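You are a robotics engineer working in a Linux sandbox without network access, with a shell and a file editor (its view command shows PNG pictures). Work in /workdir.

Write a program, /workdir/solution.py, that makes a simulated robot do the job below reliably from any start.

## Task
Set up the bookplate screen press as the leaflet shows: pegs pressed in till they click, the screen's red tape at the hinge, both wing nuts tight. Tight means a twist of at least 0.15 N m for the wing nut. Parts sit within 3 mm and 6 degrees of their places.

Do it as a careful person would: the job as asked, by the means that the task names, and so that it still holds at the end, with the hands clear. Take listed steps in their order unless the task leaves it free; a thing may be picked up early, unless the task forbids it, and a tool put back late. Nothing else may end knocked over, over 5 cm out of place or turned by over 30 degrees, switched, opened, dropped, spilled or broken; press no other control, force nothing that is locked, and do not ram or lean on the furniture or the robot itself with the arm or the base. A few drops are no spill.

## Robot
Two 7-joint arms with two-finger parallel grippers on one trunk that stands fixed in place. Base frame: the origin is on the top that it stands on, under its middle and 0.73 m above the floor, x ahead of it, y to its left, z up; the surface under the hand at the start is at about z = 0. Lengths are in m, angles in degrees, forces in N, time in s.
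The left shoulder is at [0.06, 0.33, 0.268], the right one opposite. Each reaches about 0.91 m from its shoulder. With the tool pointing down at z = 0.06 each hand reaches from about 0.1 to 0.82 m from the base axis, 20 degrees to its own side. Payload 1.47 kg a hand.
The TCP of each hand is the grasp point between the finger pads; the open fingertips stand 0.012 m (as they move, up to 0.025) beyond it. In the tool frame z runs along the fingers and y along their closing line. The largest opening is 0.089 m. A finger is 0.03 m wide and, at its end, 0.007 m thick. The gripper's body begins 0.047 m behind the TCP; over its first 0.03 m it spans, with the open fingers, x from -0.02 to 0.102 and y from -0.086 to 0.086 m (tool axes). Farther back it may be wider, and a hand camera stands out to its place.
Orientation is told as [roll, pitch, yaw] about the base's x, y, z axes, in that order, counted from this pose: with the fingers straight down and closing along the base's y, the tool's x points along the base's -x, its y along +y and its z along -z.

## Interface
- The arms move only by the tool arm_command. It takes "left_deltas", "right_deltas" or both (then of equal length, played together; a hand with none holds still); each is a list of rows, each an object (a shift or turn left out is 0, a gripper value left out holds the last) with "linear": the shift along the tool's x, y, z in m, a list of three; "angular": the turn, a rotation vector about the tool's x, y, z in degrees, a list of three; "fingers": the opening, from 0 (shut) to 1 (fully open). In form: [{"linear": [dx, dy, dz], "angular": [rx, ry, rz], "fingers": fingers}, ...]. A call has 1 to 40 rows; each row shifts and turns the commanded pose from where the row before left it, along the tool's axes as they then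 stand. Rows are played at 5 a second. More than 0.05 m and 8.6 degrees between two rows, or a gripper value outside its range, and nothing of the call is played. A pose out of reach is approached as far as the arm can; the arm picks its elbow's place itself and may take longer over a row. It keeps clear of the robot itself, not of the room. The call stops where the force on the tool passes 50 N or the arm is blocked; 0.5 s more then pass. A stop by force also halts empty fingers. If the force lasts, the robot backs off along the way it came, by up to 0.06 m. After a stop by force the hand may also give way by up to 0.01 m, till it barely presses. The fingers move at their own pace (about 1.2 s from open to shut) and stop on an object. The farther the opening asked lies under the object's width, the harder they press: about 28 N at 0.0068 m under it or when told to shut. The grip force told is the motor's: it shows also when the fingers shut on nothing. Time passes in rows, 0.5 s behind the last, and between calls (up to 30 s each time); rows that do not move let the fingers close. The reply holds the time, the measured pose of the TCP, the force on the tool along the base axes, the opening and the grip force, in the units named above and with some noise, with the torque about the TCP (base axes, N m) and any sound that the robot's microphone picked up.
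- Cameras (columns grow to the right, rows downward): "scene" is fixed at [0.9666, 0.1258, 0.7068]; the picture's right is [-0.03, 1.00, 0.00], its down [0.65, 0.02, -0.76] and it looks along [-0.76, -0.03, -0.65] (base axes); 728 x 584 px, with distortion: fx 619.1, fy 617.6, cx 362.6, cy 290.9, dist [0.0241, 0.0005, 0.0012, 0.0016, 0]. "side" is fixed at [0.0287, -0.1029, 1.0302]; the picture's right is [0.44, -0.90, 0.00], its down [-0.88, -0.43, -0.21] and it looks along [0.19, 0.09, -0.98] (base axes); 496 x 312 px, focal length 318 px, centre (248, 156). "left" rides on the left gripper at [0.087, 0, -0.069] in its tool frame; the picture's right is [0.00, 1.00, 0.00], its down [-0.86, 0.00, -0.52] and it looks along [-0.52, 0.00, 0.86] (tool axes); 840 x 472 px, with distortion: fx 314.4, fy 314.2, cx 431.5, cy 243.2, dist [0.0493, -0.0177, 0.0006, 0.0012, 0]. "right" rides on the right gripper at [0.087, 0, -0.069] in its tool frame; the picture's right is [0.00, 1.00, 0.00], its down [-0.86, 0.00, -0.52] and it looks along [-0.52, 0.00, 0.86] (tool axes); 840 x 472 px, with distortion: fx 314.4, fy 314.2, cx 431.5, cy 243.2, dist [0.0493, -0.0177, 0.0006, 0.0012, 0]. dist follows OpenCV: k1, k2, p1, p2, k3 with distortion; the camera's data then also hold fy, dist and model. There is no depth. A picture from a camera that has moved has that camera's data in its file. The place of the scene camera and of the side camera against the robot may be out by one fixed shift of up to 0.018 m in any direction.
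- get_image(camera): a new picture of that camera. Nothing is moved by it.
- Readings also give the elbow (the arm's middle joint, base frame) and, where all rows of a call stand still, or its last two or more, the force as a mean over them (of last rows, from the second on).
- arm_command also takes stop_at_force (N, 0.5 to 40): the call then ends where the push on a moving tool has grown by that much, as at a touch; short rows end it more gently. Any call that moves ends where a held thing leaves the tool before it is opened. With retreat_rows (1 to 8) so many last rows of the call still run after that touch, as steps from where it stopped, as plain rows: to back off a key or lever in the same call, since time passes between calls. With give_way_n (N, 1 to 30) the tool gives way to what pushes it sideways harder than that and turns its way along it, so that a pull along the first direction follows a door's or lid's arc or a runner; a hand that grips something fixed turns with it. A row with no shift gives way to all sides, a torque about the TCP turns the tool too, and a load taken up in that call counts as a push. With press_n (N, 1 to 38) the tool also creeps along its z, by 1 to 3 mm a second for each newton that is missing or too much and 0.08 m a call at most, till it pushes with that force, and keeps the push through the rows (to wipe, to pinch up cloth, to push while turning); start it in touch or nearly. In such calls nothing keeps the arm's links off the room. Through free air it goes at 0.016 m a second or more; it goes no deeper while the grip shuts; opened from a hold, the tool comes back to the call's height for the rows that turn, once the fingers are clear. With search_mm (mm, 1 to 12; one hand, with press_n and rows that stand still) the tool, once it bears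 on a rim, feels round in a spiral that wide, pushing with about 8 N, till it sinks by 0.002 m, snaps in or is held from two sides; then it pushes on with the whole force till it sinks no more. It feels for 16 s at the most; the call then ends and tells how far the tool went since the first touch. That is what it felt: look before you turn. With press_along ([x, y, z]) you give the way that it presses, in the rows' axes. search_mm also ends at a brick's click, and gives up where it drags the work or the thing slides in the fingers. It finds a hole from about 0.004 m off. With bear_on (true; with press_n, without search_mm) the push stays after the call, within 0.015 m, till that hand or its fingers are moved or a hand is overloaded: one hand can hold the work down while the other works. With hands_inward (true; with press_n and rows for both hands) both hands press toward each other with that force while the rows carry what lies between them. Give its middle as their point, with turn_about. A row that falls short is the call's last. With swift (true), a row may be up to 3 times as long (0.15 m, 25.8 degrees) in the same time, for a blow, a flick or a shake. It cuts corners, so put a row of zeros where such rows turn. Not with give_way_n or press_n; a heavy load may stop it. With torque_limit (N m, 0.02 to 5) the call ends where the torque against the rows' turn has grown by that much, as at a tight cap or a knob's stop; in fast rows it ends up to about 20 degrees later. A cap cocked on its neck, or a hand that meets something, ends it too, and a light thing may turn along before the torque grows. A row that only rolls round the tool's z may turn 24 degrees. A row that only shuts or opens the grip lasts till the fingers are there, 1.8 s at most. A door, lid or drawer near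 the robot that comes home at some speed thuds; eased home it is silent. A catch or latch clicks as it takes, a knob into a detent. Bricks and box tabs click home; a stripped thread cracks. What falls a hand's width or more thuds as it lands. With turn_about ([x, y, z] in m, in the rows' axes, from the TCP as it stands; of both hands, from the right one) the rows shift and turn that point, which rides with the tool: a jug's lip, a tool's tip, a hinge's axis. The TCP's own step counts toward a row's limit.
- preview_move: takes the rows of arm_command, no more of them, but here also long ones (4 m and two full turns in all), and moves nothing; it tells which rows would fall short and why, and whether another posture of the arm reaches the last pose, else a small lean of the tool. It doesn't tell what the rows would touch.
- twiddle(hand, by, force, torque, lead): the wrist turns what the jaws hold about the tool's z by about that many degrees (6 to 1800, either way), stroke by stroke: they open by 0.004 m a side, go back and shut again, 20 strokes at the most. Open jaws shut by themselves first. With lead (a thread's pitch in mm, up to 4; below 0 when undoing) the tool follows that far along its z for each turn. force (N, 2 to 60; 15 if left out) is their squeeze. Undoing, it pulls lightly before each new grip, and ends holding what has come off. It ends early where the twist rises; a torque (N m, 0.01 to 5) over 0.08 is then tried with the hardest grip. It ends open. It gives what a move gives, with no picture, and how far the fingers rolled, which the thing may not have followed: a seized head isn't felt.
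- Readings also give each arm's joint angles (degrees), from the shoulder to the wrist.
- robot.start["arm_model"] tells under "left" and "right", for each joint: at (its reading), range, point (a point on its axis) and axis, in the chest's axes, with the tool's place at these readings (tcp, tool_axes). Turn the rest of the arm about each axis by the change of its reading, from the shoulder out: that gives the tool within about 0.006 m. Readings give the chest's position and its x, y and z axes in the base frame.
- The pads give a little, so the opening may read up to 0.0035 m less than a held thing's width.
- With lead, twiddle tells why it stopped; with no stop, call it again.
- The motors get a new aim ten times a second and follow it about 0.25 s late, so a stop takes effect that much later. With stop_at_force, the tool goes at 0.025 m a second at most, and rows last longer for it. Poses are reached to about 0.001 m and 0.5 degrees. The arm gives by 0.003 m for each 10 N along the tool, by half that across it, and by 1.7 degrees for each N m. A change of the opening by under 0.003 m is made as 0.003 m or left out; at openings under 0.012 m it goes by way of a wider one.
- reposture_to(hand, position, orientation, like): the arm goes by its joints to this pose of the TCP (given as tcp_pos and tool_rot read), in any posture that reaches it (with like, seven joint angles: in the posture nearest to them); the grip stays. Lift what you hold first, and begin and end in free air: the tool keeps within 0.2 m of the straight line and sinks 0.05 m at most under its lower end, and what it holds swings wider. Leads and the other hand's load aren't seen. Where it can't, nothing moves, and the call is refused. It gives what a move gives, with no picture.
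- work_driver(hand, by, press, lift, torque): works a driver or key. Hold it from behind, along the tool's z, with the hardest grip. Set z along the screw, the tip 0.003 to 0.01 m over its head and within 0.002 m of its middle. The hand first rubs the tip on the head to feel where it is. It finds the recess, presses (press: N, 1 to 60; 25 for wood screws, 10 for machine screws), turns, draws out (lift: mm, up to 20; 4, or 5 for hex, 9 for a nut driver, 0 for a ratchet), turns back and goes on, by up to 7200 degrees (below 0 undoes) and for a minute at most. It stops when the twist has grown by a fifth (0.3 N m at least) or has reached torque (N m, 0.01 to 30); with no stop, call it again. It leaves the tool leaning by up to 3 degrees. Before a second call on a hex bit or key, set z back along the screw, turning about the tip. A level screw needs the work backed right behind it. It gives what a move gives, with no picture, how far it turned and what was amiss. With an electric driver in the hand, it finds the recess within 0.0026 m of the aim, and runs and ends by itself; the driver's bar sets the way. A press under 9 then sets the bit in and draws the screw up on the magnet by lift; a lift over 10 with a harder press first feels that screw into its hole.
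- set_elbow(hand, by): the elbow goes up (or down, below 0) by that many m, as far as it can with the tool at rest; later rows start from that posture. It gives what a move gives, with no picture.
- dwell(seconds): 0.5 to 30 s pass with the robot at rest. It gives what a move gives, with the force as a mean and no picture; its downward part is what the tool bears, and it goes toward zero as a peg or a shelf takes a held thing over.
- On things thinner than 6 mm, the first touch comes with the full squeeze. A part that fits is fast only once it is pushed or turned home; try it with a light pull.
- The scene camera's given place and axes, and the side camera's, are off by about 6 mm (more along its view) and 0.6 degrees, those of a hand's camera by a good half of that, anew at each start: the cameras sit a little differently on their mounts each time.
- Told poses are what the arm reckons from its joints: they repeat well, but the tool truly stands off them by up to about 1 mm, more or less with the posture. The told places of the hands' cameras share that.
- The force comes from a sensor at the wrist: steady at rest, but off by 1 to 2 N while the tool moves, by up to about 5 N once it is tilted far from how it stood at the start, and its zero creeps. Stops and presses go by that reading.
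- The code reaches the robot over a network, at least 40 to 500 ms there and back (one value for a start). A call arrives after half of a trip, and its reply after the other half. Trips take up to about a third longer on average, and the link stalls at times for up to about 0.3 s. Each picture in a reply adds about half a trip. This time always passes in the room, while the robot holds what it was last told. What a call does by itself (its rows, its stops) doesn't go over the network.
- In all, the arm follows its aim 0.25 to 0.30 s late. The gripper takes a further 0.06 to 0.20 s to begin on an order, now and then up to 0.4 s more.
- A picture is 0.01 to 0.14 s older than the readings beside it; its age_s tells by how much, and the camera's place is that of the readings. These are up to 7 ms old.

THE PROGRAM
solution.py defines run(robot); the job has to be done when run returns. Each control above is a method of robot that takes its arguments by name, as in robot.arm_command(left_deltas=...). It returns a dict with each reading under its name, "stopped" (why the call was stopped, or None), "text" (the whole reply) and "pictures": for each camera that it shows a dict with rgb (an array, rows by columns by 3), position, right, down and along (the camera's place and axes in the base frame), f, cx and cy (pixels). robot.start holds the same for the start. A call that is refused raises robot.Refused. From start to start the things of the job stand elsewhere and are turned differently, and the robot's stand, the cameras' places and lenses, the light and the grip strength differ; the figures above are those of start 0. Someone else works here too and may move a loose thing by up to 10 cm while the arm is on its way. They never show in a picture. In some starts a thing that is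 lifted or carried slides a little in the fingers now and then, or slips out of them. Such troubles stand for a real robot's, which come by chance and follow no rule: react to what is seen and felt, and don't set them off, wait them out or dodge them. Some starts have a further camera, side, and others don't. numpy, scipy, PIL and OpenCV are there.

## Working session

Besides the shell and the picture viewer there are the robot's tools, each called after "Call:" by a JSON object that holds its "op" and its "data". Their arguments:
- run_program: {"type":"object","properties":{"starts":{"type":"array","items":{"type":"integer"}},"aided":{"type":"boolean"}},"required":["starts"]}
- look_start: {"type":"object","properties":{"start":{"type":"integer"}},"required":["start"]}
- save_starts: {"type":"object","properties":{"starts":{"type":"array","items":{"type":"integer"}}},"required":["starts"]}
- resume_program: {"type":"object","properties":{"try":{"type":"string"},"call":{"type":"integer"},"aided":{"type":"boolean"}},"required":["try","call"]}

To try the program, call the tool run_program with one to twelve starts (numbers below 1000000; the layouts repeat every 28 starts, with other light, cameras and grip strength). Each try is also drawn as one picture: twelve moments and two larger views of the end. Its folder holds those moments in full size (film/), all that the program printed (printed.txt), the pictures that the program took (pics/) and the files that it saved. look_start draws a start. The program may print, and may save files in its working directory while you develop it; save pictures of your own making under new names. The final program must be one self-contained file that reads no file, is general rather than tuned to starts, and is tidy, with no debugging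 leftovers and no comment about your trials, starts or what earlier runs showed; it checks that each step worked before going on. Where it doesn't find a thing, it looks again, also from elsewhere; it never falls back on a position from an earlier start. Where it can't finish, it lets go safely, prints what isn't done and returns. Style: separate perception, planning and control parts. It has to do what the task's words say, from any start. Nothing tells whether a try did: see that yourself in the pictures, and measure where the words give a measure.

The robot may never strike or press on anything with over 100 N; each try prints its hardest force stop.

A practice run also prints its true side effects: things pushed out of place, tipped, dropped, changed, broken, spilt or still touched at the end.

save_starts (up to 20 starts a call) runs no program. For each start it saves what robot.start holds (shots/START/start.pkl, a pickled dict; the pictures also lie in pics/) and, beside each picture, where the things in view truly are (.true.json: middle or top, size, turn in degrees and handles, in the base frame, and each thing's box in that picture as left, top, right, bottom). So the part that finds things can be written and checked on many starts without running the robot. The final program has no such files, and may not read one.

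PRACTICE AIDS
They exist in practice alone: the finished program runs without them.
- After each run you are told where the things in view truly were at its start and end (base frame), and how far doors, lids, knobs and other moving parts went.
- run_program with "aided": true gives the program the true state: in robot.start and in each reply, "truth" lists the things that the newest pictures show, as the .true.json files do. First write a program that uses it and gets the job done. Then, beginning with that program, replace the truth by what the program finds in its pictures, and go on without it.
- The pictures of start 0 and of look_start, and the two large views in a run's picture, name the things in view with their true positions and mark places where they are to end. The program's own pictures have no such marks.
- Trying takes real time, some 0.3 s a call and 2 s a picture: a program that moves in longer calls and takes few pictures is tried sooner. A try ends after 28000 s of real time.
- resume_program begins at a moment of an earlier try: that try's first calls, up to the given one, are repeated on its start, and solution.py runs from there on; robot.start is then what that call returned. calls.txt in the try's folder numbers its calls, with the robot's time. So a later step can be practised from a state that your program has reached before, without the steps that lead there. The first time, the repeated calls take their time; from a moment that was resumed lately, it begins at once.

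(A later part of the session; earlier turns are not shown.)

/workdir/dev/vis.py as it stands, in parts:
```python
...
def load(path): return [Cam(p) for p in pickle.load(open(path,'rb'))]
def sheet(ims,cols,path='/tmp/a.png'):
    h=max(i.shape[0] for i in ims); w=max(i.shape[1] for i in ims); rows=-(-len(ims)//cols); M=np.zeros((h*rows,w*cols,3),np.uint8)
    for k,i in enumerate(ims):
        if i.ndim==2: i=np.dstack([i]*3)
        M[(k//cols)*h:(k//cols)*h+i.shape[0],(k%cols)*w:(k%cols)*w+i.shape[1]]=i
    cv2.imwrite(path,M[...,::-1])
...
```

View /workdir/runs/009_start31/film.png

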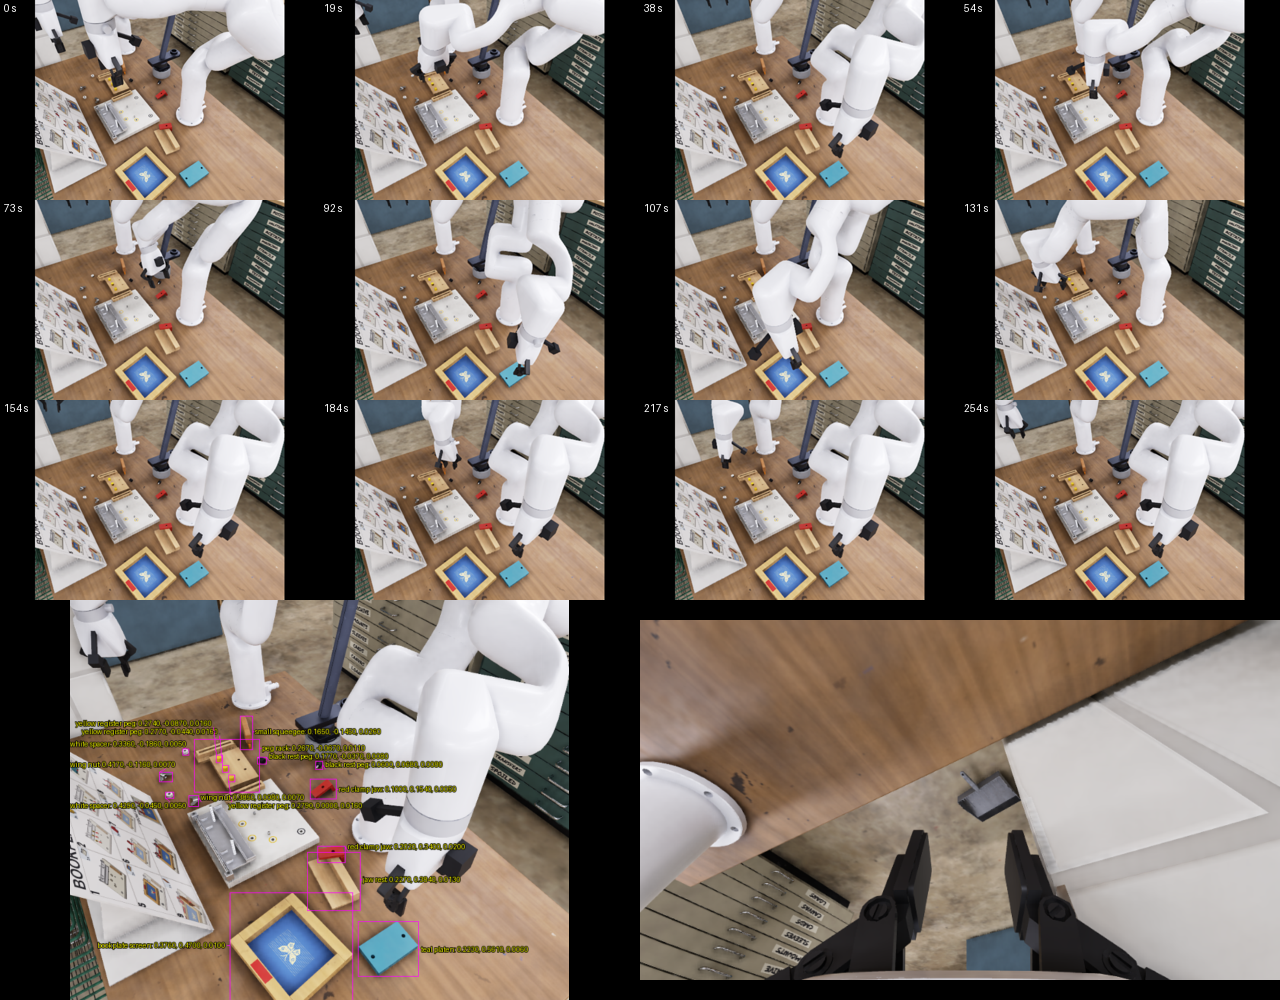

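```bash
cd /workdir; cat dev/rec.py dev/xp.py dev/collect.py dev/vis.py dev/cal0.py dev/truth.py dev/build.sh dev/last.sh; head -30 runs/009_start31/trace.txt | cut -c1-400
```

```text
# ---------------- dev only
import pickle, time
np.set_printoptions(precision=1,suppress=True,linewidth=200)
class Rec:
    def __init__(s,robot,quiet=False): s.r=robot; s.start=robot.start; s.Refused=robot.Refused; s.log=[]; s.last=robot.start; s.n=0; s.tag=''; s.quiet=quiet; s.calls=[]
    def __getattr__(s,name):
        def call(**k):
            s.n+=1; r=getattr(s.r,name)(**k)
            if name=='get_image':
                h=k['camera']; p=dict(r['pictures'][h]); p['png']=cv2.imencode('.png',p.pop('rgb'))[1]
                p.update(tag=s.tag,n=s.n,hand=h,read={a:v for a,v in s.last.items() if a not in('pictures','text','truth','arm_model')},truth=r.get('truth')); s.log.append(p)
            elif name!='preview_move':
                s.last=r
                h=k.get('hand') or ('left' if 'left_deltas' in k else 'right' if 'right_deltas' in k else None) or getattr(s,'h','left'); s.h=h
                ex={a:(v[:110] if isinstance(v,str) else v) for a,v in r.items() if not (a.startswith('left_') or a.startswith('right_') or a in('text','truth','pictures','chest position','chest axes','t') or 'joints allow' in a) and v is not None}
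                opt={a:v for a,v in k.items() if 'deltas' not in a and a not in('hand','position','orientation','like')}
                s.calls.append(f"{s.n} {r['t']} {name[:5]} {h[0]} {len(k.get(h+'_deltas',[]))} {opt} p{np.array(r[h+'_tcp_pos'])*1e3} r{r[h+'_tool_rot']} F{r[h+'_force']} M{r[h+'_moment']} w{r[h+'_grip_width']*1e3:.1f}/{r[h+'_finger_force']} q{np.round(r[h+'_joint angles']).astype(int)} {ex}")
            else: s.calls.append(f"{s.n} preview {r['text'][:150]}")
            return r
        return call
    def note(s,*a): s.calls.append('# '+' '.join(map(str,a)))
    def save(s): pickle.dump(s.log,open('log.pkl','wb')); open('trace.txt','w').write('\n'.join(s.calls)+'\n')
def tips(T,w): return T@shift(z=-finger_reach(w))
BASE=[Block.around(np.eye(4),box((-500,1000),(-1000,1000),(-100,0)))]+[Block.around(*m) for m in MAST]
def blocks0(board=shift(.457,.13),leaf=shift(.53,.13)): return BASE+[Block.around(board,b) for b in BOARD]+[Block.around(leaf@a,b) for a,b in LEAFLET]+[Block.around(shift(.384,-.07),box((-45,45),(-10,10),(0,52)))]
def go(h,T,w=None):
    q,ok=h.kinematics.solve(T); assert ok[0],'ik'
    path=Router(h.kinematics,blocks0(),w or h.opening).route(h.joints,q[0]); assert path is not None,'route'
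    ok=h.sweep(path,T,w); h.robot.note('go',ok,'plan',q[0].round(),'strain',h.kinematics.strain(q))
    if not ok or np.abs(h.joints-q[0]).max()>20: h.reposture(T,q[0])
def snap(h,tag,cam=None):
    h.robot.tag=tag; h.rest(); h.robot.get_image(camera=cam or h.side)
def run(robot):
    robot=Rec(robot)
    try: main(robot,Hand(robot,'left'),Hand(robot,'right'))
    finally: robot.save()
def go2(h,o,T,blocks,w=None):
    q,ok=h.kinematics.solve(T)
    other=[Block(shift(*p),np.zeros(3),.06) for p in o.kinematics.link_spheres(o.joints)[0]]+o.kinematics.column()+[Block.around(o.pose,b) for b in HAND_BOXES+finger_boxes(o.opening)]
    path=Router(h.kinematics,blocks+other,w or h.opening).route(h.joints,q[0])
    if path is None or not ok[0]: h.robot.note('NOROUTE',T[:3,3]*1e3); print('NOROUTE',T[:3,3]*1e3); return False
    ok=h.sweep(path,T,w); h.robot.note('go',ok,'plan',q[0].round(),'strain',h.kinematics.strain(q))
    if not ok: print('short',T[:3,3]*1e3,h.reposture(T,q[0]))
    return True
def best(h,Ts,blocks,extra=0):
    Ts=np.array(Ts); q,ok=h.kinematics.solve(Ts); s=h.kinematics.strain(q)+10*~ok+extra+np.abs(q-h.joints).max(1)/1000
    r=Router(h.kinematics,blocks,.089)
    for i in np.argsort(s):
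        if s[i]>1.2: return None
        if r.room([q[i]])[0]>.02: return Ts[i]
def main(robot,L,R):
    truth={}
    def seen(tag,h):
        robot.tag=tag; h.rest(); r=robot.get_image(camera=h.side)
        for t in r['truth']:
            k=[k for k in truth if k[0]==t['name'] and np.hypot(k[1]-t['centre'][0],k[2]-t['centre'][1])<.005]
            if not k: truth[(t['name'],*t['centre'])]=t
    far=BASE+[Block.around(shift(.46)@turn('y',30),box((0,90),(-500,500),(0,307))),Block.around(np.eye(4),box((100,700),(-700,700),(0,90)))]
    park={h:shift(.22,s*.58,.24)@turn('z',s*100)@DOWN for h,s in((L,1),(R,-1))}
    for h,o,s in((L,R,1),(R,L,-1)): go2(h,o,sight_pose((.32,s*.55,0),.35,s*90,0),far); seen('survey',h)
    for h,o,s in((L,R,1),(R,L,-1)):
        for y in(.33,.11): go2(h,o,sight_pose((.32,s*y,0),.35,s*90,0),far); seen('survey',h)
        go2(h,o,park[h],far)
    hb=[t for t in truth.values() if t['name']=='hinge bar'][0]; board=shift(*hb['pivot'][:2])
    blocks=BASE+[Block.around(board,b) for b in BOARD]+[Block.around(board@shift(.055)@turn('y',30),box((0,90),(-290,290),(0,307)))]
    things=[t for t in truth.values() if any(n in t['name'] for n in('peg','nut','jaw','spacer','platen','bookplate','squeegee')) and 'rack' not in t['name'] and 'jaw rest' not in t['name']]
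    blocks+=[Block.around(shift(*t['centre'][:2]),box((-25,25),(-25,25),(0,52))) for t in things]
    c=transform(board,(-.135,0,.02)); rng=np.random.default_rng(1)
    for h,o,s in((L,R,1),(R,L,-1)):
        az=np.degrees(np.arctan2(*(c-h.kinematics.base)[1::-1]))
        for sp,lean in((50,0),(120,35),(180,0),(240,35),(310,10)):
            T=best(h,[sight_pose(c,.23,az+s*sp+d,lean+e) for d in(0,-20,20) for e in(0,-15,15)],blocks,np.array([abs(d)+abs(e) for d in(0,-20,20) for e in(0,-15,15)])/200)
            if T is not None and go2(h,o,T,blocks): seen('cal',h)
            else: print('no cal',h.side,sp)
        for t in sorted([t for t in things if t['centre'][1]*s>0],key=lambda t:t['centre'][0]):
            y0=rng.uniform(0,360); d=.26 if 'book' in t['name'] else .19 if 'platen' in t['name'] or 'squee' in t['name'] else .17
            for k in range(2):
                cand=[(y,l) for y in range(0,360,15) for l in(15,30,45)]
                T=best(h,[sight_pose(t['centre'],d,y0+y,l) for y,l in cand],blocks,np.array([abs((y+180)%360-180)/400+abs(l-30)/200 for y,l in cand]))
                if T is not None and go2(h,o,T,blocks): seen(('part',t['name'],t['centre']),h)
                else: print('no view',t['name'],t['centre'])
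                y0+=70
        go2(h,o,park[h],blocks)
import numpy as np, cv2, pickle
from scipy.spatial.transform import Rotation as Rot
R0=np.diag([-1.,1,-1])
def rot(rpy): return Rot.from_euler('xyz',rpy,degrees=True).as_matrix()@R0
class Cam:
    def __init__(s,p,corr=None):
        s.p=p; s.rgb=p['rgb'] if 'rgb' in p else cv2.imdecode(p['png'],1)
        R=np.array([p['right'],p['down'],p['along']]).T; u,_,v=np.linalg.svd(R); s.R0=u@v; s.c0=np.array(p['position'])
        s.K=np.array([[p['f'],0,p['cx']],[0,p.get('fy',p['f']),p['cy']],[0,0,1]]); s.d=np.array(p.get('dist',[0]*5),float)
        s.set(np.zeros(6) if corr is None else corr)
        if 'read' in p:
            h=p['hand']; s.tp=np.array(p['read'][h+'_tcp_pos']); s.tR=rot(p['read'][h+'_tool_rot']); s.w=p['read'][h+'_grip_width']
    def set(s,corr):
        s.c=s.c0+s.R0@corr[:3]; s.R=s.R0@Rot.from_rotvec(corr[3:]).as_matrix()
    def proj(s,P):
        Q=(np.asarray(P,float)-s.c)@s.R; x=Q[...,0]/Q[...,2]; y=Q[...,1]/Q[...,2]; r=x*x+y*y; k1,k2,p1,p2,k3=s.d
        k=1+r*(k1+r*(k2+r*k3)); xd=x*k+2*p1*x*y+p2*(r+2*x*x); yd=y*k+p1*(r+2*y*y)+2*p2*x*y
        return np.stack([s.K[0,0]*xd+s.K[0,2],s.K[1,1]*yd+s.K[1,2]],-1)
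    def ray(s,uv):
        n=cv2.undistortPoints(np.array(uv,float).reshape(-1,1,2),s.K,s.d).reshape(-1,2)
        return np.c_[n,np.ones(len(n))]@s.R.T
    def hit(s,uv,z):
        d=s.ray(uv); return s.c+d*((z-s.c[2])/d[:,2])[:,None]
    def plane(s,o,a,b,n,m,res):
        i,j=np.mgrid[0:m,0:n]; P=np.array(o)+((j-(n-1)/2)*res)[...,None]*np.array(a)+((i-(m-1)/2)*res)[...,None]*np.array(b)
        uv=s.proj(P).astype(np.float32); return cv2.remap(s.rgb,uv[...,0],uv[...,1],cv2.INTER_CUBIC)
    def crop(s,P,size,px=300):
        d=np.array(P)-s.c; d/=np.linalg.norm(d); a=np.cross(d,[0,0,1.])
        a=a/np.linalg.norm(a) if np.linalg.norm(a)>0.1 else -s.R[:,0]; b=np.cross(d,a)
        return s.plane(P,a,b,px,px,size/px)
def load(path): return [Cam(p) for p in pickle.load(open(path,'rb'))]
def sheet(ims,cols,path='/tmp/a.png'):
    h=max(i.shape[0] for i in ims); w=max(i.shape[1] for i in ims); rows=-(-len(ims)//cols); M=np.zeros((h*rows,w*cols,3),np.uint8)
    for k,i in enumerate(ims):
        if i.ndim==2: i=np.dstack([i]*3)
        M[(k//cols)*h:(k//cols)*h+i.shape[0],(k%cols)*w:(k%cols)*w+i.shape[1]]=i
    cv2.imwrite(path,M[...,::-1])
def load0():
    C=load('/workdir/runs/005_start0/log.pkl'); corr=pickle.load(open('/workdir/dev/corr0.pkl','rb'))
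    for c in C: c.set(corr[c.p['hand']])
    return C
def croppt(c,P,size,px,uv):
    d=np.array(P)-c.c; d/=np.linalg.norm(d); a=np.cross(d,[0,0,1.])
    a=a/np.linalg.norm(a) if np.linalg.norm(a)>0.1 else -c.R[:,0]; b=np.cross(d,a)
    u,v=uv[0]%px,uv[1]%px
    return np.array(P)+(u-(px-1)/2)*size/px*a+(v-(px-1)/2)*size/px*b
def tri(rays):
    A=np.zeros((3,3));b=np.zeros(3);Ms=[]
    for o,q in rays:
        d=(q-o)/np.linalg.norm(q-o);M=np.eye(3)-np.outer(d,d);A+=M;b+=M@o;Ms.append((M,o))
    X=np.linalg.solve(A,b); return X,max(np.linalg.norm(M@(X-o)) for M,o in Ms)
def draw(c,P,size,px,segs,col=(0,255,0)):
    im=c.crop(P,size,px).copy()
    d=np.array(P)-c.c; L=np.linalg.norm(d); d/=L; a=np.cross(d,[0,0,1.])
    a=a/np.linalg.norm(a) if np.linalg.norm(a)>0.1 else -c.R[:,0]; b=np.cross(d,a)
    for sg in segs:
        Q=np.array(sg)-c.c; uv=np.c_[Q@a,Q@b]*(L/(Q@d))[:,None]*px/size+(px-1)/2
        if len(uv)==1: cv2.circle(im,tuple(np.int32(uv[0]*16).tolist()),12,col,-1,cv2.LINE_AA,4)
        else: cv2.polylines(im,[np.int32(uv*16)],False,col,1,cv2.LINE_AA,4)
    return im
def boxsegs(lo,hi):
    import itertools
    V=np.array(list(itertools.product(*zip(lo,hi))))
    return [V[[i,j]] for i in range(8) for j in range(i) if bin(i^j).count('1')==1]
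import sys; sys.path.insert(0,'dev')
from vis import *
from scipy.optimize import least_squares
from scipy.ndimage import map_coordinates
C=load('runs/005_start0/log.pkl')
H=np.array([[0.372,0.155,.016],[0.372,0.105,.016],[0.335,0.184,.016],[0.27,0.198,.016],[0.27,0.062,.016]])
def ring(c,P):
    res=0.00025;N=160
    im=c.plane(P,[1,0,0],[0,1,0],N,N,res)[...,2].astype(np.float32)
    j,i=np.meshgrid(np.arange(-44,45),np.arange(-44,45)); r=np.hypot(i,j)*res
    T=1-np.exp(-((r-0.0082)/0.0011)**2); T[r<0.003]=0
    m=cv2.matchTemplate(im,T.astype(np.float32),cv2.TM_CCOEFF_NORMED); _,v,_,l=cv2.minMaxLoc(m)
    if v<0.6: return None
    ce=np.array(l,float)+44
    a=np.linspace(0,2*np.pi,48,endpoint=False); rr=np.arange(0.0055,0.0112,0.0001)/res
    for it in range(3):
        X=ce[0]+np.outer(np.cos(a),rr);Y=ce[1]+np.outer(np.sin(a),rr)
        p=map_coordinates(im,[Y,X],order=1); w=np.percentile(p,80,axis=1)[:,None]-p; w=np.clip(w-0.25*w.max(1,keepdims=True),0,None)
        r=(w*rr).sum(1)/(w.sum(1)+1e-9); A=np.c_[np.cos(a),np.sin(a),np.ones(48)]; s=np.linalg.lstsq(A,r,rcond=None)[0]; ce+=s[:2]
    if np.std(A@s-r)*res>0.0003: return None
    return P+np.r_[(ce-(N-1)/2)*res,0], s[2]*res
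corr={'left':np.zeros(6),'right':np.zeros(6)}
for it in range(2):
    obs=[]
    for k,c in enumerate(C):
        if c.p['tag'] not in('cal',): continue
        c.set(corr[c.p['hand']])
        for j,P in enumerate(H):
            o=ring(c,P)
            if o: obs.append((k,j,c.proj(o[0]),o[1]))
    def f(x):
        r=[]
        for k,j,uv,_ in obs:
            c=C[k]; c.set(x[:6] if c.p['hand']=='left' else x[6:12]); r.append(c.proj(np.r_[x[12+2*j:14+2*j],x[22]])-uv)
        return np.concatenate(r)
    s=least_squares(f,np.r_[np.zeros(12),H[:,:2].ravel(),0.016],x_scale=0.001); x=s.x
    corr={'left':x[:6],'right':x[6:12]}; H=np.c_[x[12:22].reshape(5,2),np.full(5,x[22])]
np.set_printoptions(precision=2,suppress=True,linewidth=150)
print(x[:3]*1e3,np.degrees(x[3:6]),x[6:9]*1e3,np.degrees(x[9:12])); print(H*1e3); print('rms',np.std(s.fun),'R',np.mean([o[3] for o in obs if o[1]<3]),np.mean([o[3] for o in obs if o[1]>2]))
for k in sorted({o[0] for o in obs}):
    c=C[k]; c.set(corr[c.p['hand']]); e=np.array([c.hit(o[2],x[22])[0]-H[o[1]] for o in obs if o[0]==k])*1e3
    print(k,c.p['hand'],c.p['read'][c.p['hand']+'_tool_rot'],len(e),e.mean(0)[:2],e.std(0)[:2])
pickle.dump(corr,open('dev/corr0.pkl','wb'))
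import json,glob
def load(s):
    T={}
    for f in glob.glob(f'/workdir/shots/{s}/pics/*.true.json'):
        for t in json.load(open(f))['things']:
            T[(t['name'],tuple(t.get('centre',t.get('top',[]))))]=t
    return [T[k] for k in sorted(T)]
#!/bin/bash
cd /workdir; cat src/*.py "$@" > solution.py; python3 -m py_compile solution.py
#!/bin/bash
ls -d /workdir/runs/*_start* | tail -${1:-1}
1 3.8 arm_c l 15 {} p[320.4 608.1 255.7] r[0.0, 20.0, 90.2] F[-0.2, 0.1, -0.2] M[0.02, -0.01, -0.01] w88.7/0.0 q[  37  -37  -74  116  -18   87 -118] {}
# go True plan [ -54.   -5.   -0.  117.   12.   85. -147.] strain [0.1]
2 5.2 dwell l 0 {'seconds': 0.5} p[320.3 608.3 255.7] r[0.0, 19.9, 90.2] F[0.2, 0.0, 0.2] M[0.04, 0.04, -0.03] w88.7/0.0 q[  36  -37  -74  116  -18   87 -118] {}
4 8.7 arm_c r 22 {} p[ 478.3 -339.1  266. ] r[0.4, 8.0, -35.8] F[0.2, 0.1, 0.3] M[-0.03, 0.02, 0.01] w88.7/0.0 q[  16   -6  -19  116    3   76 -148] {'stopped': 'stopped in row 11 (right hand): the arm was blocked; the commanded pose is now the measured one', 'the right forearm leant on something, up to 31 N': '', 'stops so far': 1, 'stopped in row 11 (right hand)': 'the arm was blocked; the comma
# go False plan [ -54.   -5.   -0.  117.   12.   85. -147.] strain [0.1]
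5 10.1 repos r 0 {} p[ 476.3 -338.8  265.8] r[0.1, 8.5, -36.4] F[0.0, -0.1, 0.1] M[0.01, 0.0, 0.0] w88.7/0.1 q[  16   -6  -19  116    3   77 -147] {'stopped': 'stopped (right hand): the arm was blocked (forearm on something outside); the commanded pose is now the measur', 'the right forearm leant on something, up to 50 N': '', 'hardest press of base, trunk or arm so far': '48 N', 'stops so far': 2
6 11.5 dwell r 0 {'seconds': 0.5} p[ 476.2 -338.8  265.7] r[0.1, 8.5, -36.4] F[-0.1, -0.1, 0.1] M[0.01, -0.02, 0.0] w88.7/0.0 q[  16   -6  -19  116    3   77 -147] {'the right forearm leant on something, up to 5 N': '', 'hardest press of base, trunk or arm so far': '48 N', 'stops so far': 2}
8 14.4 arm_c l 7 {} p[320.7 388.3 255.6] r[0.0, 19.8, 90.1] F[0.2, 0.1, -0.1] M[0.01, 0.04, -0.03] w88.7/0.1 q[ 22 -48 -39 145  -8  79 -94] {'the right forearm leant on something, up to 7 N': '', 'hardest press of base, trunk or arm so far': '48 N', 'stops so far': 2}
# go True plan [ -28.  -36.   -0.  144.   18.   82. -122.] strain [0.]
9 15.8 dwell l 0 {'seconds': 0.5} p[320.4 388.4 255.4] r[-0.1, 19.9, 90.1] F[0.1, 0.0, 0.0] M[0.04, 0.03, -0.02] w88.7/0.0 q[ 22 -48 -39 145  -8  78 -94] {'the right forearm leant on something, up to 4 N': '', 'hardest press of base, trunk or arm so far': '48 N', 'stops so far': 2}
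11 18.9 arm_c l 8 {} p[321.  168.1 255. ] r[0.1, 19.8, 90.2] F[-0.3, 0.2, 0.1] M[0.02, -0.01, -0.01] w88.7/0.0 q[ 37 -42 -15 151   9  62 -68] {'the right forearm leant on something, up to 6 N': '', 'hardest press of base, trunk or arm so far': '48 N', 'stops so far': 2}
# go True plan [ 19. -41.  -0. 150.  21.  65. -79.] strain [0.]
12 20.3 dwell l 0 {'seconds': 0.5} p[321.1 168.4 255.1] r[0.0, 20.0, 90.2] F[0.0, 0.2, 0.0] M[0.01, 0.03, -0.01] w88.7/0.1 q[ 37 -42 -15 151   9  62 -68] {'the right forearm leant on something, up to 6 N': '', 'hardest press of base, trunk or arm so far': '48 N', 'stops so far': 2}
14 24.2 arm_c l 12 {} p[219.6 580.4 240.1] r[-0.3, 0.1, 100.2] F[-0.1, 0.0, 0.0] M[0.01, -0.01, 0.0] w88.7/0.1 q[  -2  -52  -43  144  -33   80 -105] {'the right forearm leant on something, up to 7 N': '', 'hardest press of base, trunk or arm so far': '48 N', 'stops so far': 2}
# go True plan [ -57.  -35.    0.  146.   -0.   69. -137.] strain [0.]
15 25.4 arm_c r 12 {} p[ 472.6 -337.4  265.1] r[0.4, 8.9, -36.8] F[0.7, 0.1, 0.1] M[-0.04, 0.1, 0.01] w88.7/0.0 q[  16   -7  -19  117    3   77 -147] {'stopped': 'stopped in row 2 (right hand): the arm was blocked; the commanded pose is now the measured one', 'the right forearm leant on something, up to 23 N': '', 'hardest press of base, trunk or arm so far': '48 N', 'stops so far': 3, 'stopped in
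# go False plan [ -28.  -35.   -0.  144.   18.   82. -122.] strain [0.]
16 26.7 repos r 0 {} p[ 466.6 -336.2  265. ] r[0.5, 9.3, -38.0] F[0.5, 0.3, 0.0] M[-0.05, 0.08, 0.02] w88.7/0.1 q[  16   -8  -19  118    3   77 -145] {'stopped': 'stopped (right hand): the arm was blocked (forearm on something outside); the commanded pose is now the measur', 'the right forearm leant on something, up to 24 N': '', 'hardest press of base, trunk or arm so far': '48 N', 'stops so far'
17 28.1 dwell r 0 {'seconds': 0.5} p[ 466.5 -336.1  265. ] r[0.5, 9.3, -37.9] F[0.6, 0.2, -0.1] M[-0.05, 0.08, 0.01] w88.7/0.0 q[  16   -8  -19  118    3   77 -146] {'the right forearm leant on something, up to 5 N': '', 'hardest press of base, trunk or arm so far': '48 N', 'stops so far': 4}
19 31.4 arm_c r 9 {} p[ 319.4 -168.2  256. ] r[-0.1, 19.9, -90.1] F[0.2, 0.4, 0.1] M[-0.08, 0.04, 0.02] w88.7/0.1 q[ 17 -41   2 150  22  66 -80] {'hardest press of base, trunk or arm so far': '48 N', 'stops so far': 4}
# go True plan [ 19. -41.  -0. 150.  21.  65. -79.] strain [0.]
20 32.8 dwell r 0 {'seconds': 0.5} p[ 319.8 -168.3  256.2] r[-0.1, 20.0, -90.0] F[0.2, 0.4, 0.3] M[-0.09, 0.03, 0.01] w88.7/0.1 q[ 17 -41   2 150  22  66 -80] {'hardest press of base, trunk or arm so far': '48 N', 'stops so far': 4}
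22 38.1 arm_c r 19 {} p[ 220.3 -579.9  240.2] r[0.0, 0.1, -99.7] F[-0.3, 0.1, 0.3] M[-0.02, -0.03, 0.0] w88.7/0.2 q[ -18  -42  -32  145  -22   74 -116] {'hardest press of base, trunk or arm so far': '48 N', 'stops so far': 4}
# go True plan [ -57.  -35.    0.  146.   -0.   69. -137.] strain [0.]
23 42.2 arm_c l 15 {} p[292.1 185.6 164.9] r[0.3, 5.0, 14.7] F[-0.1, 0.3, 0.2] M[-0.03, -0.01, 0.0] w88.7/0.0 q[  52  -35  -22  156  -10   61 -126] {'hardest press of base, trunk or arm so far': '48 N', 'stops so far': 4}
# go True plan [  29.  -33.   -0.  157.    4.   60. -138.] strain [0.]
24 43.6 dwell l 0 {'seconds': 0.5} p[292.5 186.1 165.1] r[0.2, 5.0, 14.8] F[-0.1, -0.1, 0.0] M[0.01, -0.01, -0.01] w88.7/0.1 q[  52  -35  -22  156  -10   61 -126] {'hardest press of base, trunk or arm so far': '48 N', 'stops so far': 4}
26 47.4 arm_c l 11 {} p[269.9 150.5 163.3] r[-0.1, -15.0, 84.8] F[-0.6, -0.5, 0.0] M[0.05, -0.1, -0.01] w88.7/0.0 q[ 41 -26   7 152  -9  64 -43] {'hardest press of base, trunk or arm so far': '48 N', 'stops so far': 4}
# go True plan [ 49. -26.   0. 152. -12.  65. -40.] strain [0.]
27 48.8 dwell l 0 {'seconds': 0.5} p[269.4 150.8 163.2] r[-0.1, -15.0, 84.7] F[0.1, -0.1, 0.3] M[0.0, 0.01, 0.01] w88.7/0.0 q[ 42 -26   7 152  -9  64 -43] {'hardest press of base, trunk or arm so far': '48 N', 'stops so far': 4}
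```

```bash
cd /workdir; ls shots/3 shots/3/pics runs/009_start31/pics | head -70; cat runs/009_start31/printed.txt | tail -20; python3 - <<'E'
import sys; sys.path.insert(0,'dev')
from vis import *
C=load('runs/009_start31/log.pkl')
for i,c in enumerate(C): print(i,c.p['hand'],c.p['tag'],(c.tp*1e3).round())
R=[c for c in C if c.p['hand']=='right']
sheet([c.rgb for c in R[:4]],2)
E
```

```text
runs/009_start31/pics:
000_left.json
000_left.png
000_right.json
000_right.png
000_scene.json
000_scene.png
000_side.json
000_side.png
004_left.json
004_left.png
009_right.json
009_right.png
012_left.json
012_left.png
016_left.json
016_left.png
022_right.json
022_right.png
026_right.json
026_right.png
032_left.json
032_left.png
036_left.json
036_left.png
040_left.json
040_left.png
044_left.json
044_left.png
048_left.json
048_left.png
052_left.json
052_left.png
055_left.json
055_left.png
059_left.json
059_left.png
062_left.json
062_left.png
067_left.json
067_left.png
071_left.json
071_left.png
076_left.json
076_left.png
080_left.json
080_left.png
084_left.json
084_left.png
088_left.json
088_left.png
094_right.json
094_right.png
099_right.json
099_right.png
103_right.json
103_right.png
108_right.json
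108_right.png
112_right.json
112_right.png
117_right.json
117_right.png
121_right.json
121_right.png
124_right.json
124_right.png
128_right.json
128_right.png
131_right.json
short [ 320.  -608.2  255.4] False
short [ 320.  -388.2  255.4] False
no view black rest peg [0.06, 0.068, 0.008]
no view black rest peg [0.06, 0.068, 0.008]
short [327.5 197.4 155.4] False
short [253.8 203.9 164.3] False
short [263.9 160.5 165.8] False
short [301.8 183.9 164.3] False
short [256.5 210.  163.4] False
short [ 152.6 -121.7  134.6] False
short [ 220. -580.  240.] False
0 left survey [320. 608. 256.]
1 right survey [ 476. -339.  266.]
2 left survey [320. 388. 255.]
3 left survey [321. 168. 255.]
4 right survey [ 466. -336.  265.]
5 right survey [ 320. -168.  256.]
6 left cal [292. 186. 165.]
7 left cal [269. 151. 163.]
8 left cal [256. 193. 166.]
9 left cal [300. 193. 164.]
10 left cal [276. 147. 162.]
11 left ('part', 'red clamp jaw', [0.1, 0.154, 0.005]) [103. 143.  98.]
12 left ('part', 'red clamp jaw', [0.1, 0.154, 0.005]) [102. 142.  98.]
13 left ('part', 'red clamp jaw', [0.202, 0.34, 0.02]) [214. 335. 114.]
14 left ('part', 'red clamp jaw', [0.202, 0.34, 0.02]) [215. 338. 114.]
15 left ('part', 'teal platen', [0.223, 0.561, 0.006]) [226. 560. 118.]
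16 left ('part', 'teal platen', [0.223, 0.561, 0.006]) [255. 565. 114.]
17 left ('part', 'bookplate screen', [0.376, 0.47, 0.01]) [388. 440. 182.]
18 left ('part', 'bookplate screen', [0.376, 0.47, 0.01]) [408. 472. 182.]
19 left ('part', 'wing nut', [0.385, 0.008, 0.007]) [374.  15. 100.]
20 left ('part', 'wing nut', [0.385, 0.008, 0.007]) [376.   1. 100.]
21 right cal [ 353. -534.  284.]
22 right cal [ 359. -527.  288.]
23 right cal [ 367. -515.  288.]
24 right cal [ 373. -502.  289.]
25 right cal [ 381. -486.  292.]
26 right ('part', 'small squeegee', [0.165, -0.145, 0.026]) [ 381. -450.  286.]
27 right ('part', 'small squeegee', [0.165, -0.145, 0.026]) [ 193. -142.  135.]
28 right ('part', 'black rest peg', [0.177, -0.037, 0.008]) [163. -32. 105.]
29 right ('part', 'black rest peg', [0.177, -0.037, 0.008]) [163. -46. 104.]
30 right ('part', 'yellow register peg', [0.274, -0.087, 0.016]) [258. -92. 112.]
31 right ('part', 'yellow register peg', [0.274, -0.087, 0.016]) [ 270. -101.  112.]
32 right ('part', 'yellow register peg', [0.277, -0.044, 0.016]) [285. -42. 111.]
33 right ('part', 'yellow register peg', [0.277, -0.044, 0.016]) [285. -41. 111.]
34 right ('part', 'white spacer', [0.336, -0.186, 0.005]) [ 333. -199.  100.]
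35 right ('part', 'white spacer', [0.336, -0.186, 0.005]) [ 342. -194.   99.]
36 right ('part', 'wing nut', [0.417, -0.116, 0.007]) [ 401. -119.  101.]
37 right ('part', 'wing nut', [0.417, -0.116, 0.007]) [ 412. -129.  101.]
38 right ('part', 'white spacer', [0.429, -0.045, 0.005]) [418. -34.  99.]
39 right ('part', 'white spacer', [0.429, -0.045, 0.005]) [388. -51.  93.]
```

View /tmp/a.png

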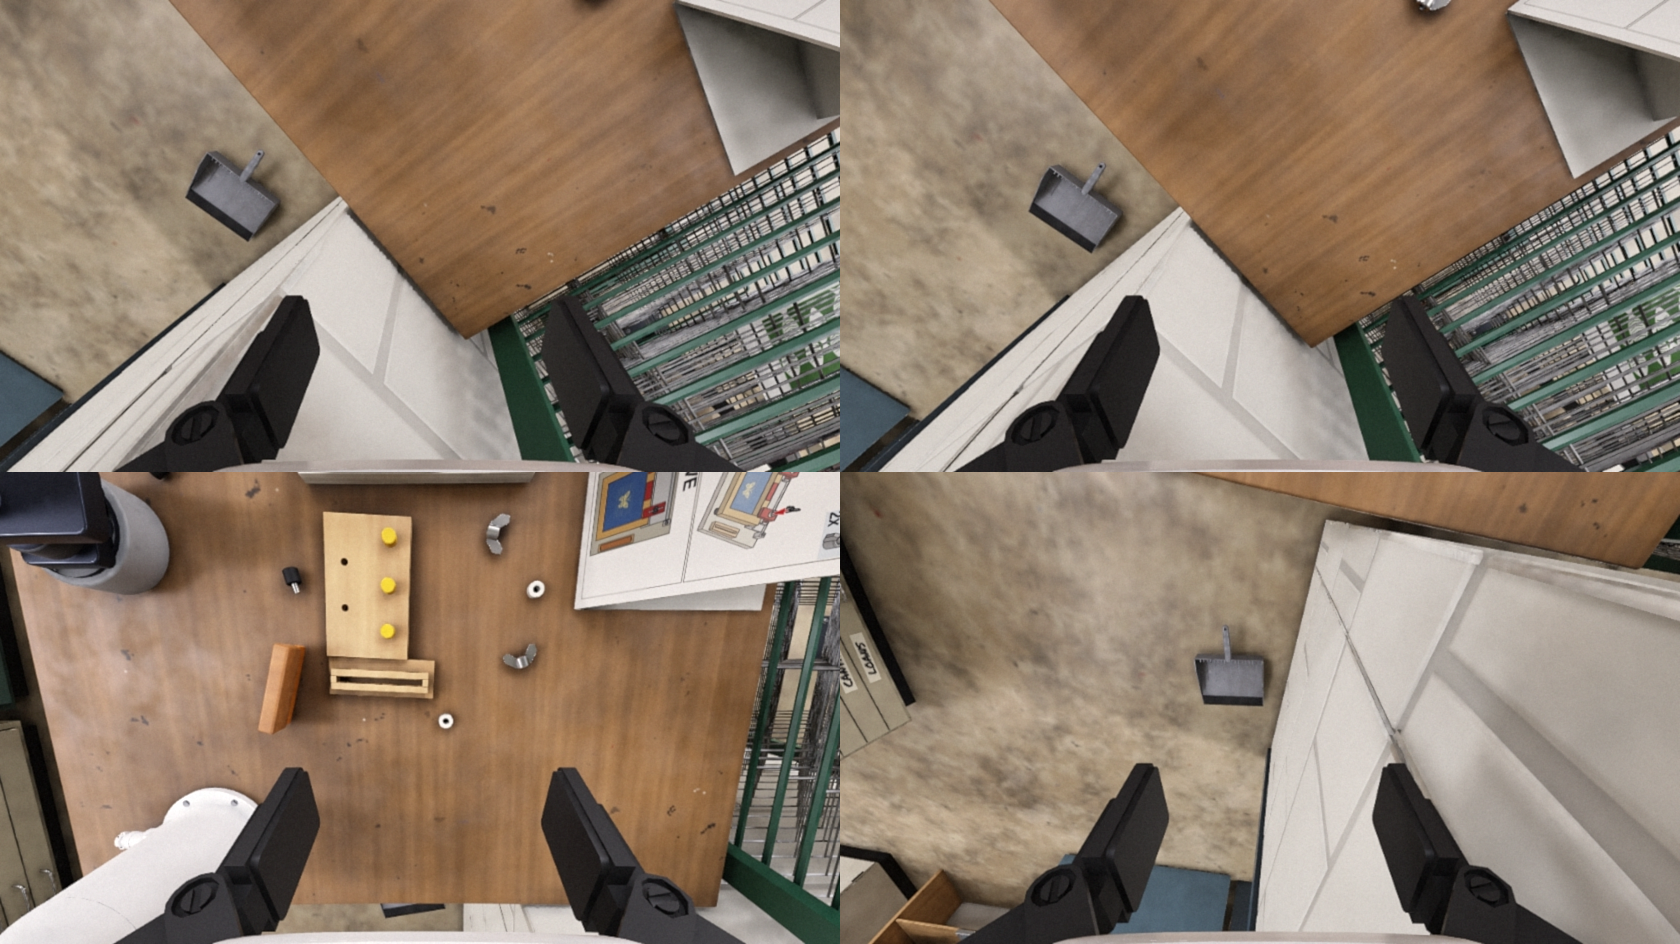

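```bash
cd /workdir; python3 - <<'E'
import sys; sys.path.insert(0,'dev')
from vis import *
import glob
for part in range(2):
    ims=[]
    for s in range(part*14,part*14+14):
        f=glob.glob(f'shots/{s}/pics/*scene.png')[0]
        im=cv2.resize(cv2.imread(f)[...,::-1],(480,385)).copy(); cv2.putText(im,str(s),(5,30),0,1,(255,0,0),3); ims.append(im)
    sheet(ims,4,f'/tmp/s{part}.png')
E
ls shots/3/pics; python3 -c "
import pickle
s=pickle.load(open('/workdir/shots/3/start.pkl','rb'))
print(s.keys()); print(s['text'][:3000])"
```

```text
000_left.json
000_left.png
000_left.true.json
000_right.json
000_right.png
000_right.true.json
000_scene.json
000_scene.png
000_scene.true.json
000_side.json
000_side.png
000_side.true.json
dict_keys(['stopped', 'text', 't', 'left_tcp_pos', 'left_tool_rot', 'left_force', 'left_moment', 'left_grip_width', 'left_finger_force', 'left_joint angles', 'left_elbow', 'right_tcp_pos', 'right_tool_rot', 'right_force', 'right_moment', 'right_grip_width', 'right_finger_force', 'right_joint angles', 'right_elbow', 'chest position', 'chest axes', 'pictures', 'arm_model'])
t: 0.0
left_tcp_pos: [0.3831, 0.2581, 0.2909]
left_tool_rot: [0.1, -0.2, 0.0]
left_force: [0.0, 0.0, 0.0]
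left_moment: [0.0, 0.0, 0.0]
left_grip_width: 0.0888
left_finger_force: 0.1
left_joint angles: [79.5, -49.5, -46.6, 131.3, -33.8, 87.9, -133.7]
left_elbow: [0.0611, 0.5332, 0.486]
right_tcp_pos: [0.3891, -0.0423, 0.3301]
right_tool_rot: [-0.1, 0.0, 0.0]
right_force: [0.0, 0.0, 0.0]
right_moment: [0.0, 0.0, 0.0]
right_grip_width: 0.0888
right_finger_force: 0.1
right_joint angles: [36.5, -8.1, 4.3, 108.9, 0.5, 79.3, -139.3]
right_elbow: [0.0659, -0.3209, 0.5649]
chest position: [-0.0002, -0.0002, 0.268]
chest axes: [[1.0, 0.0, 0.0], [0.0, 1.0, 0.0], [0.0, 0.0, 1.0]]
```

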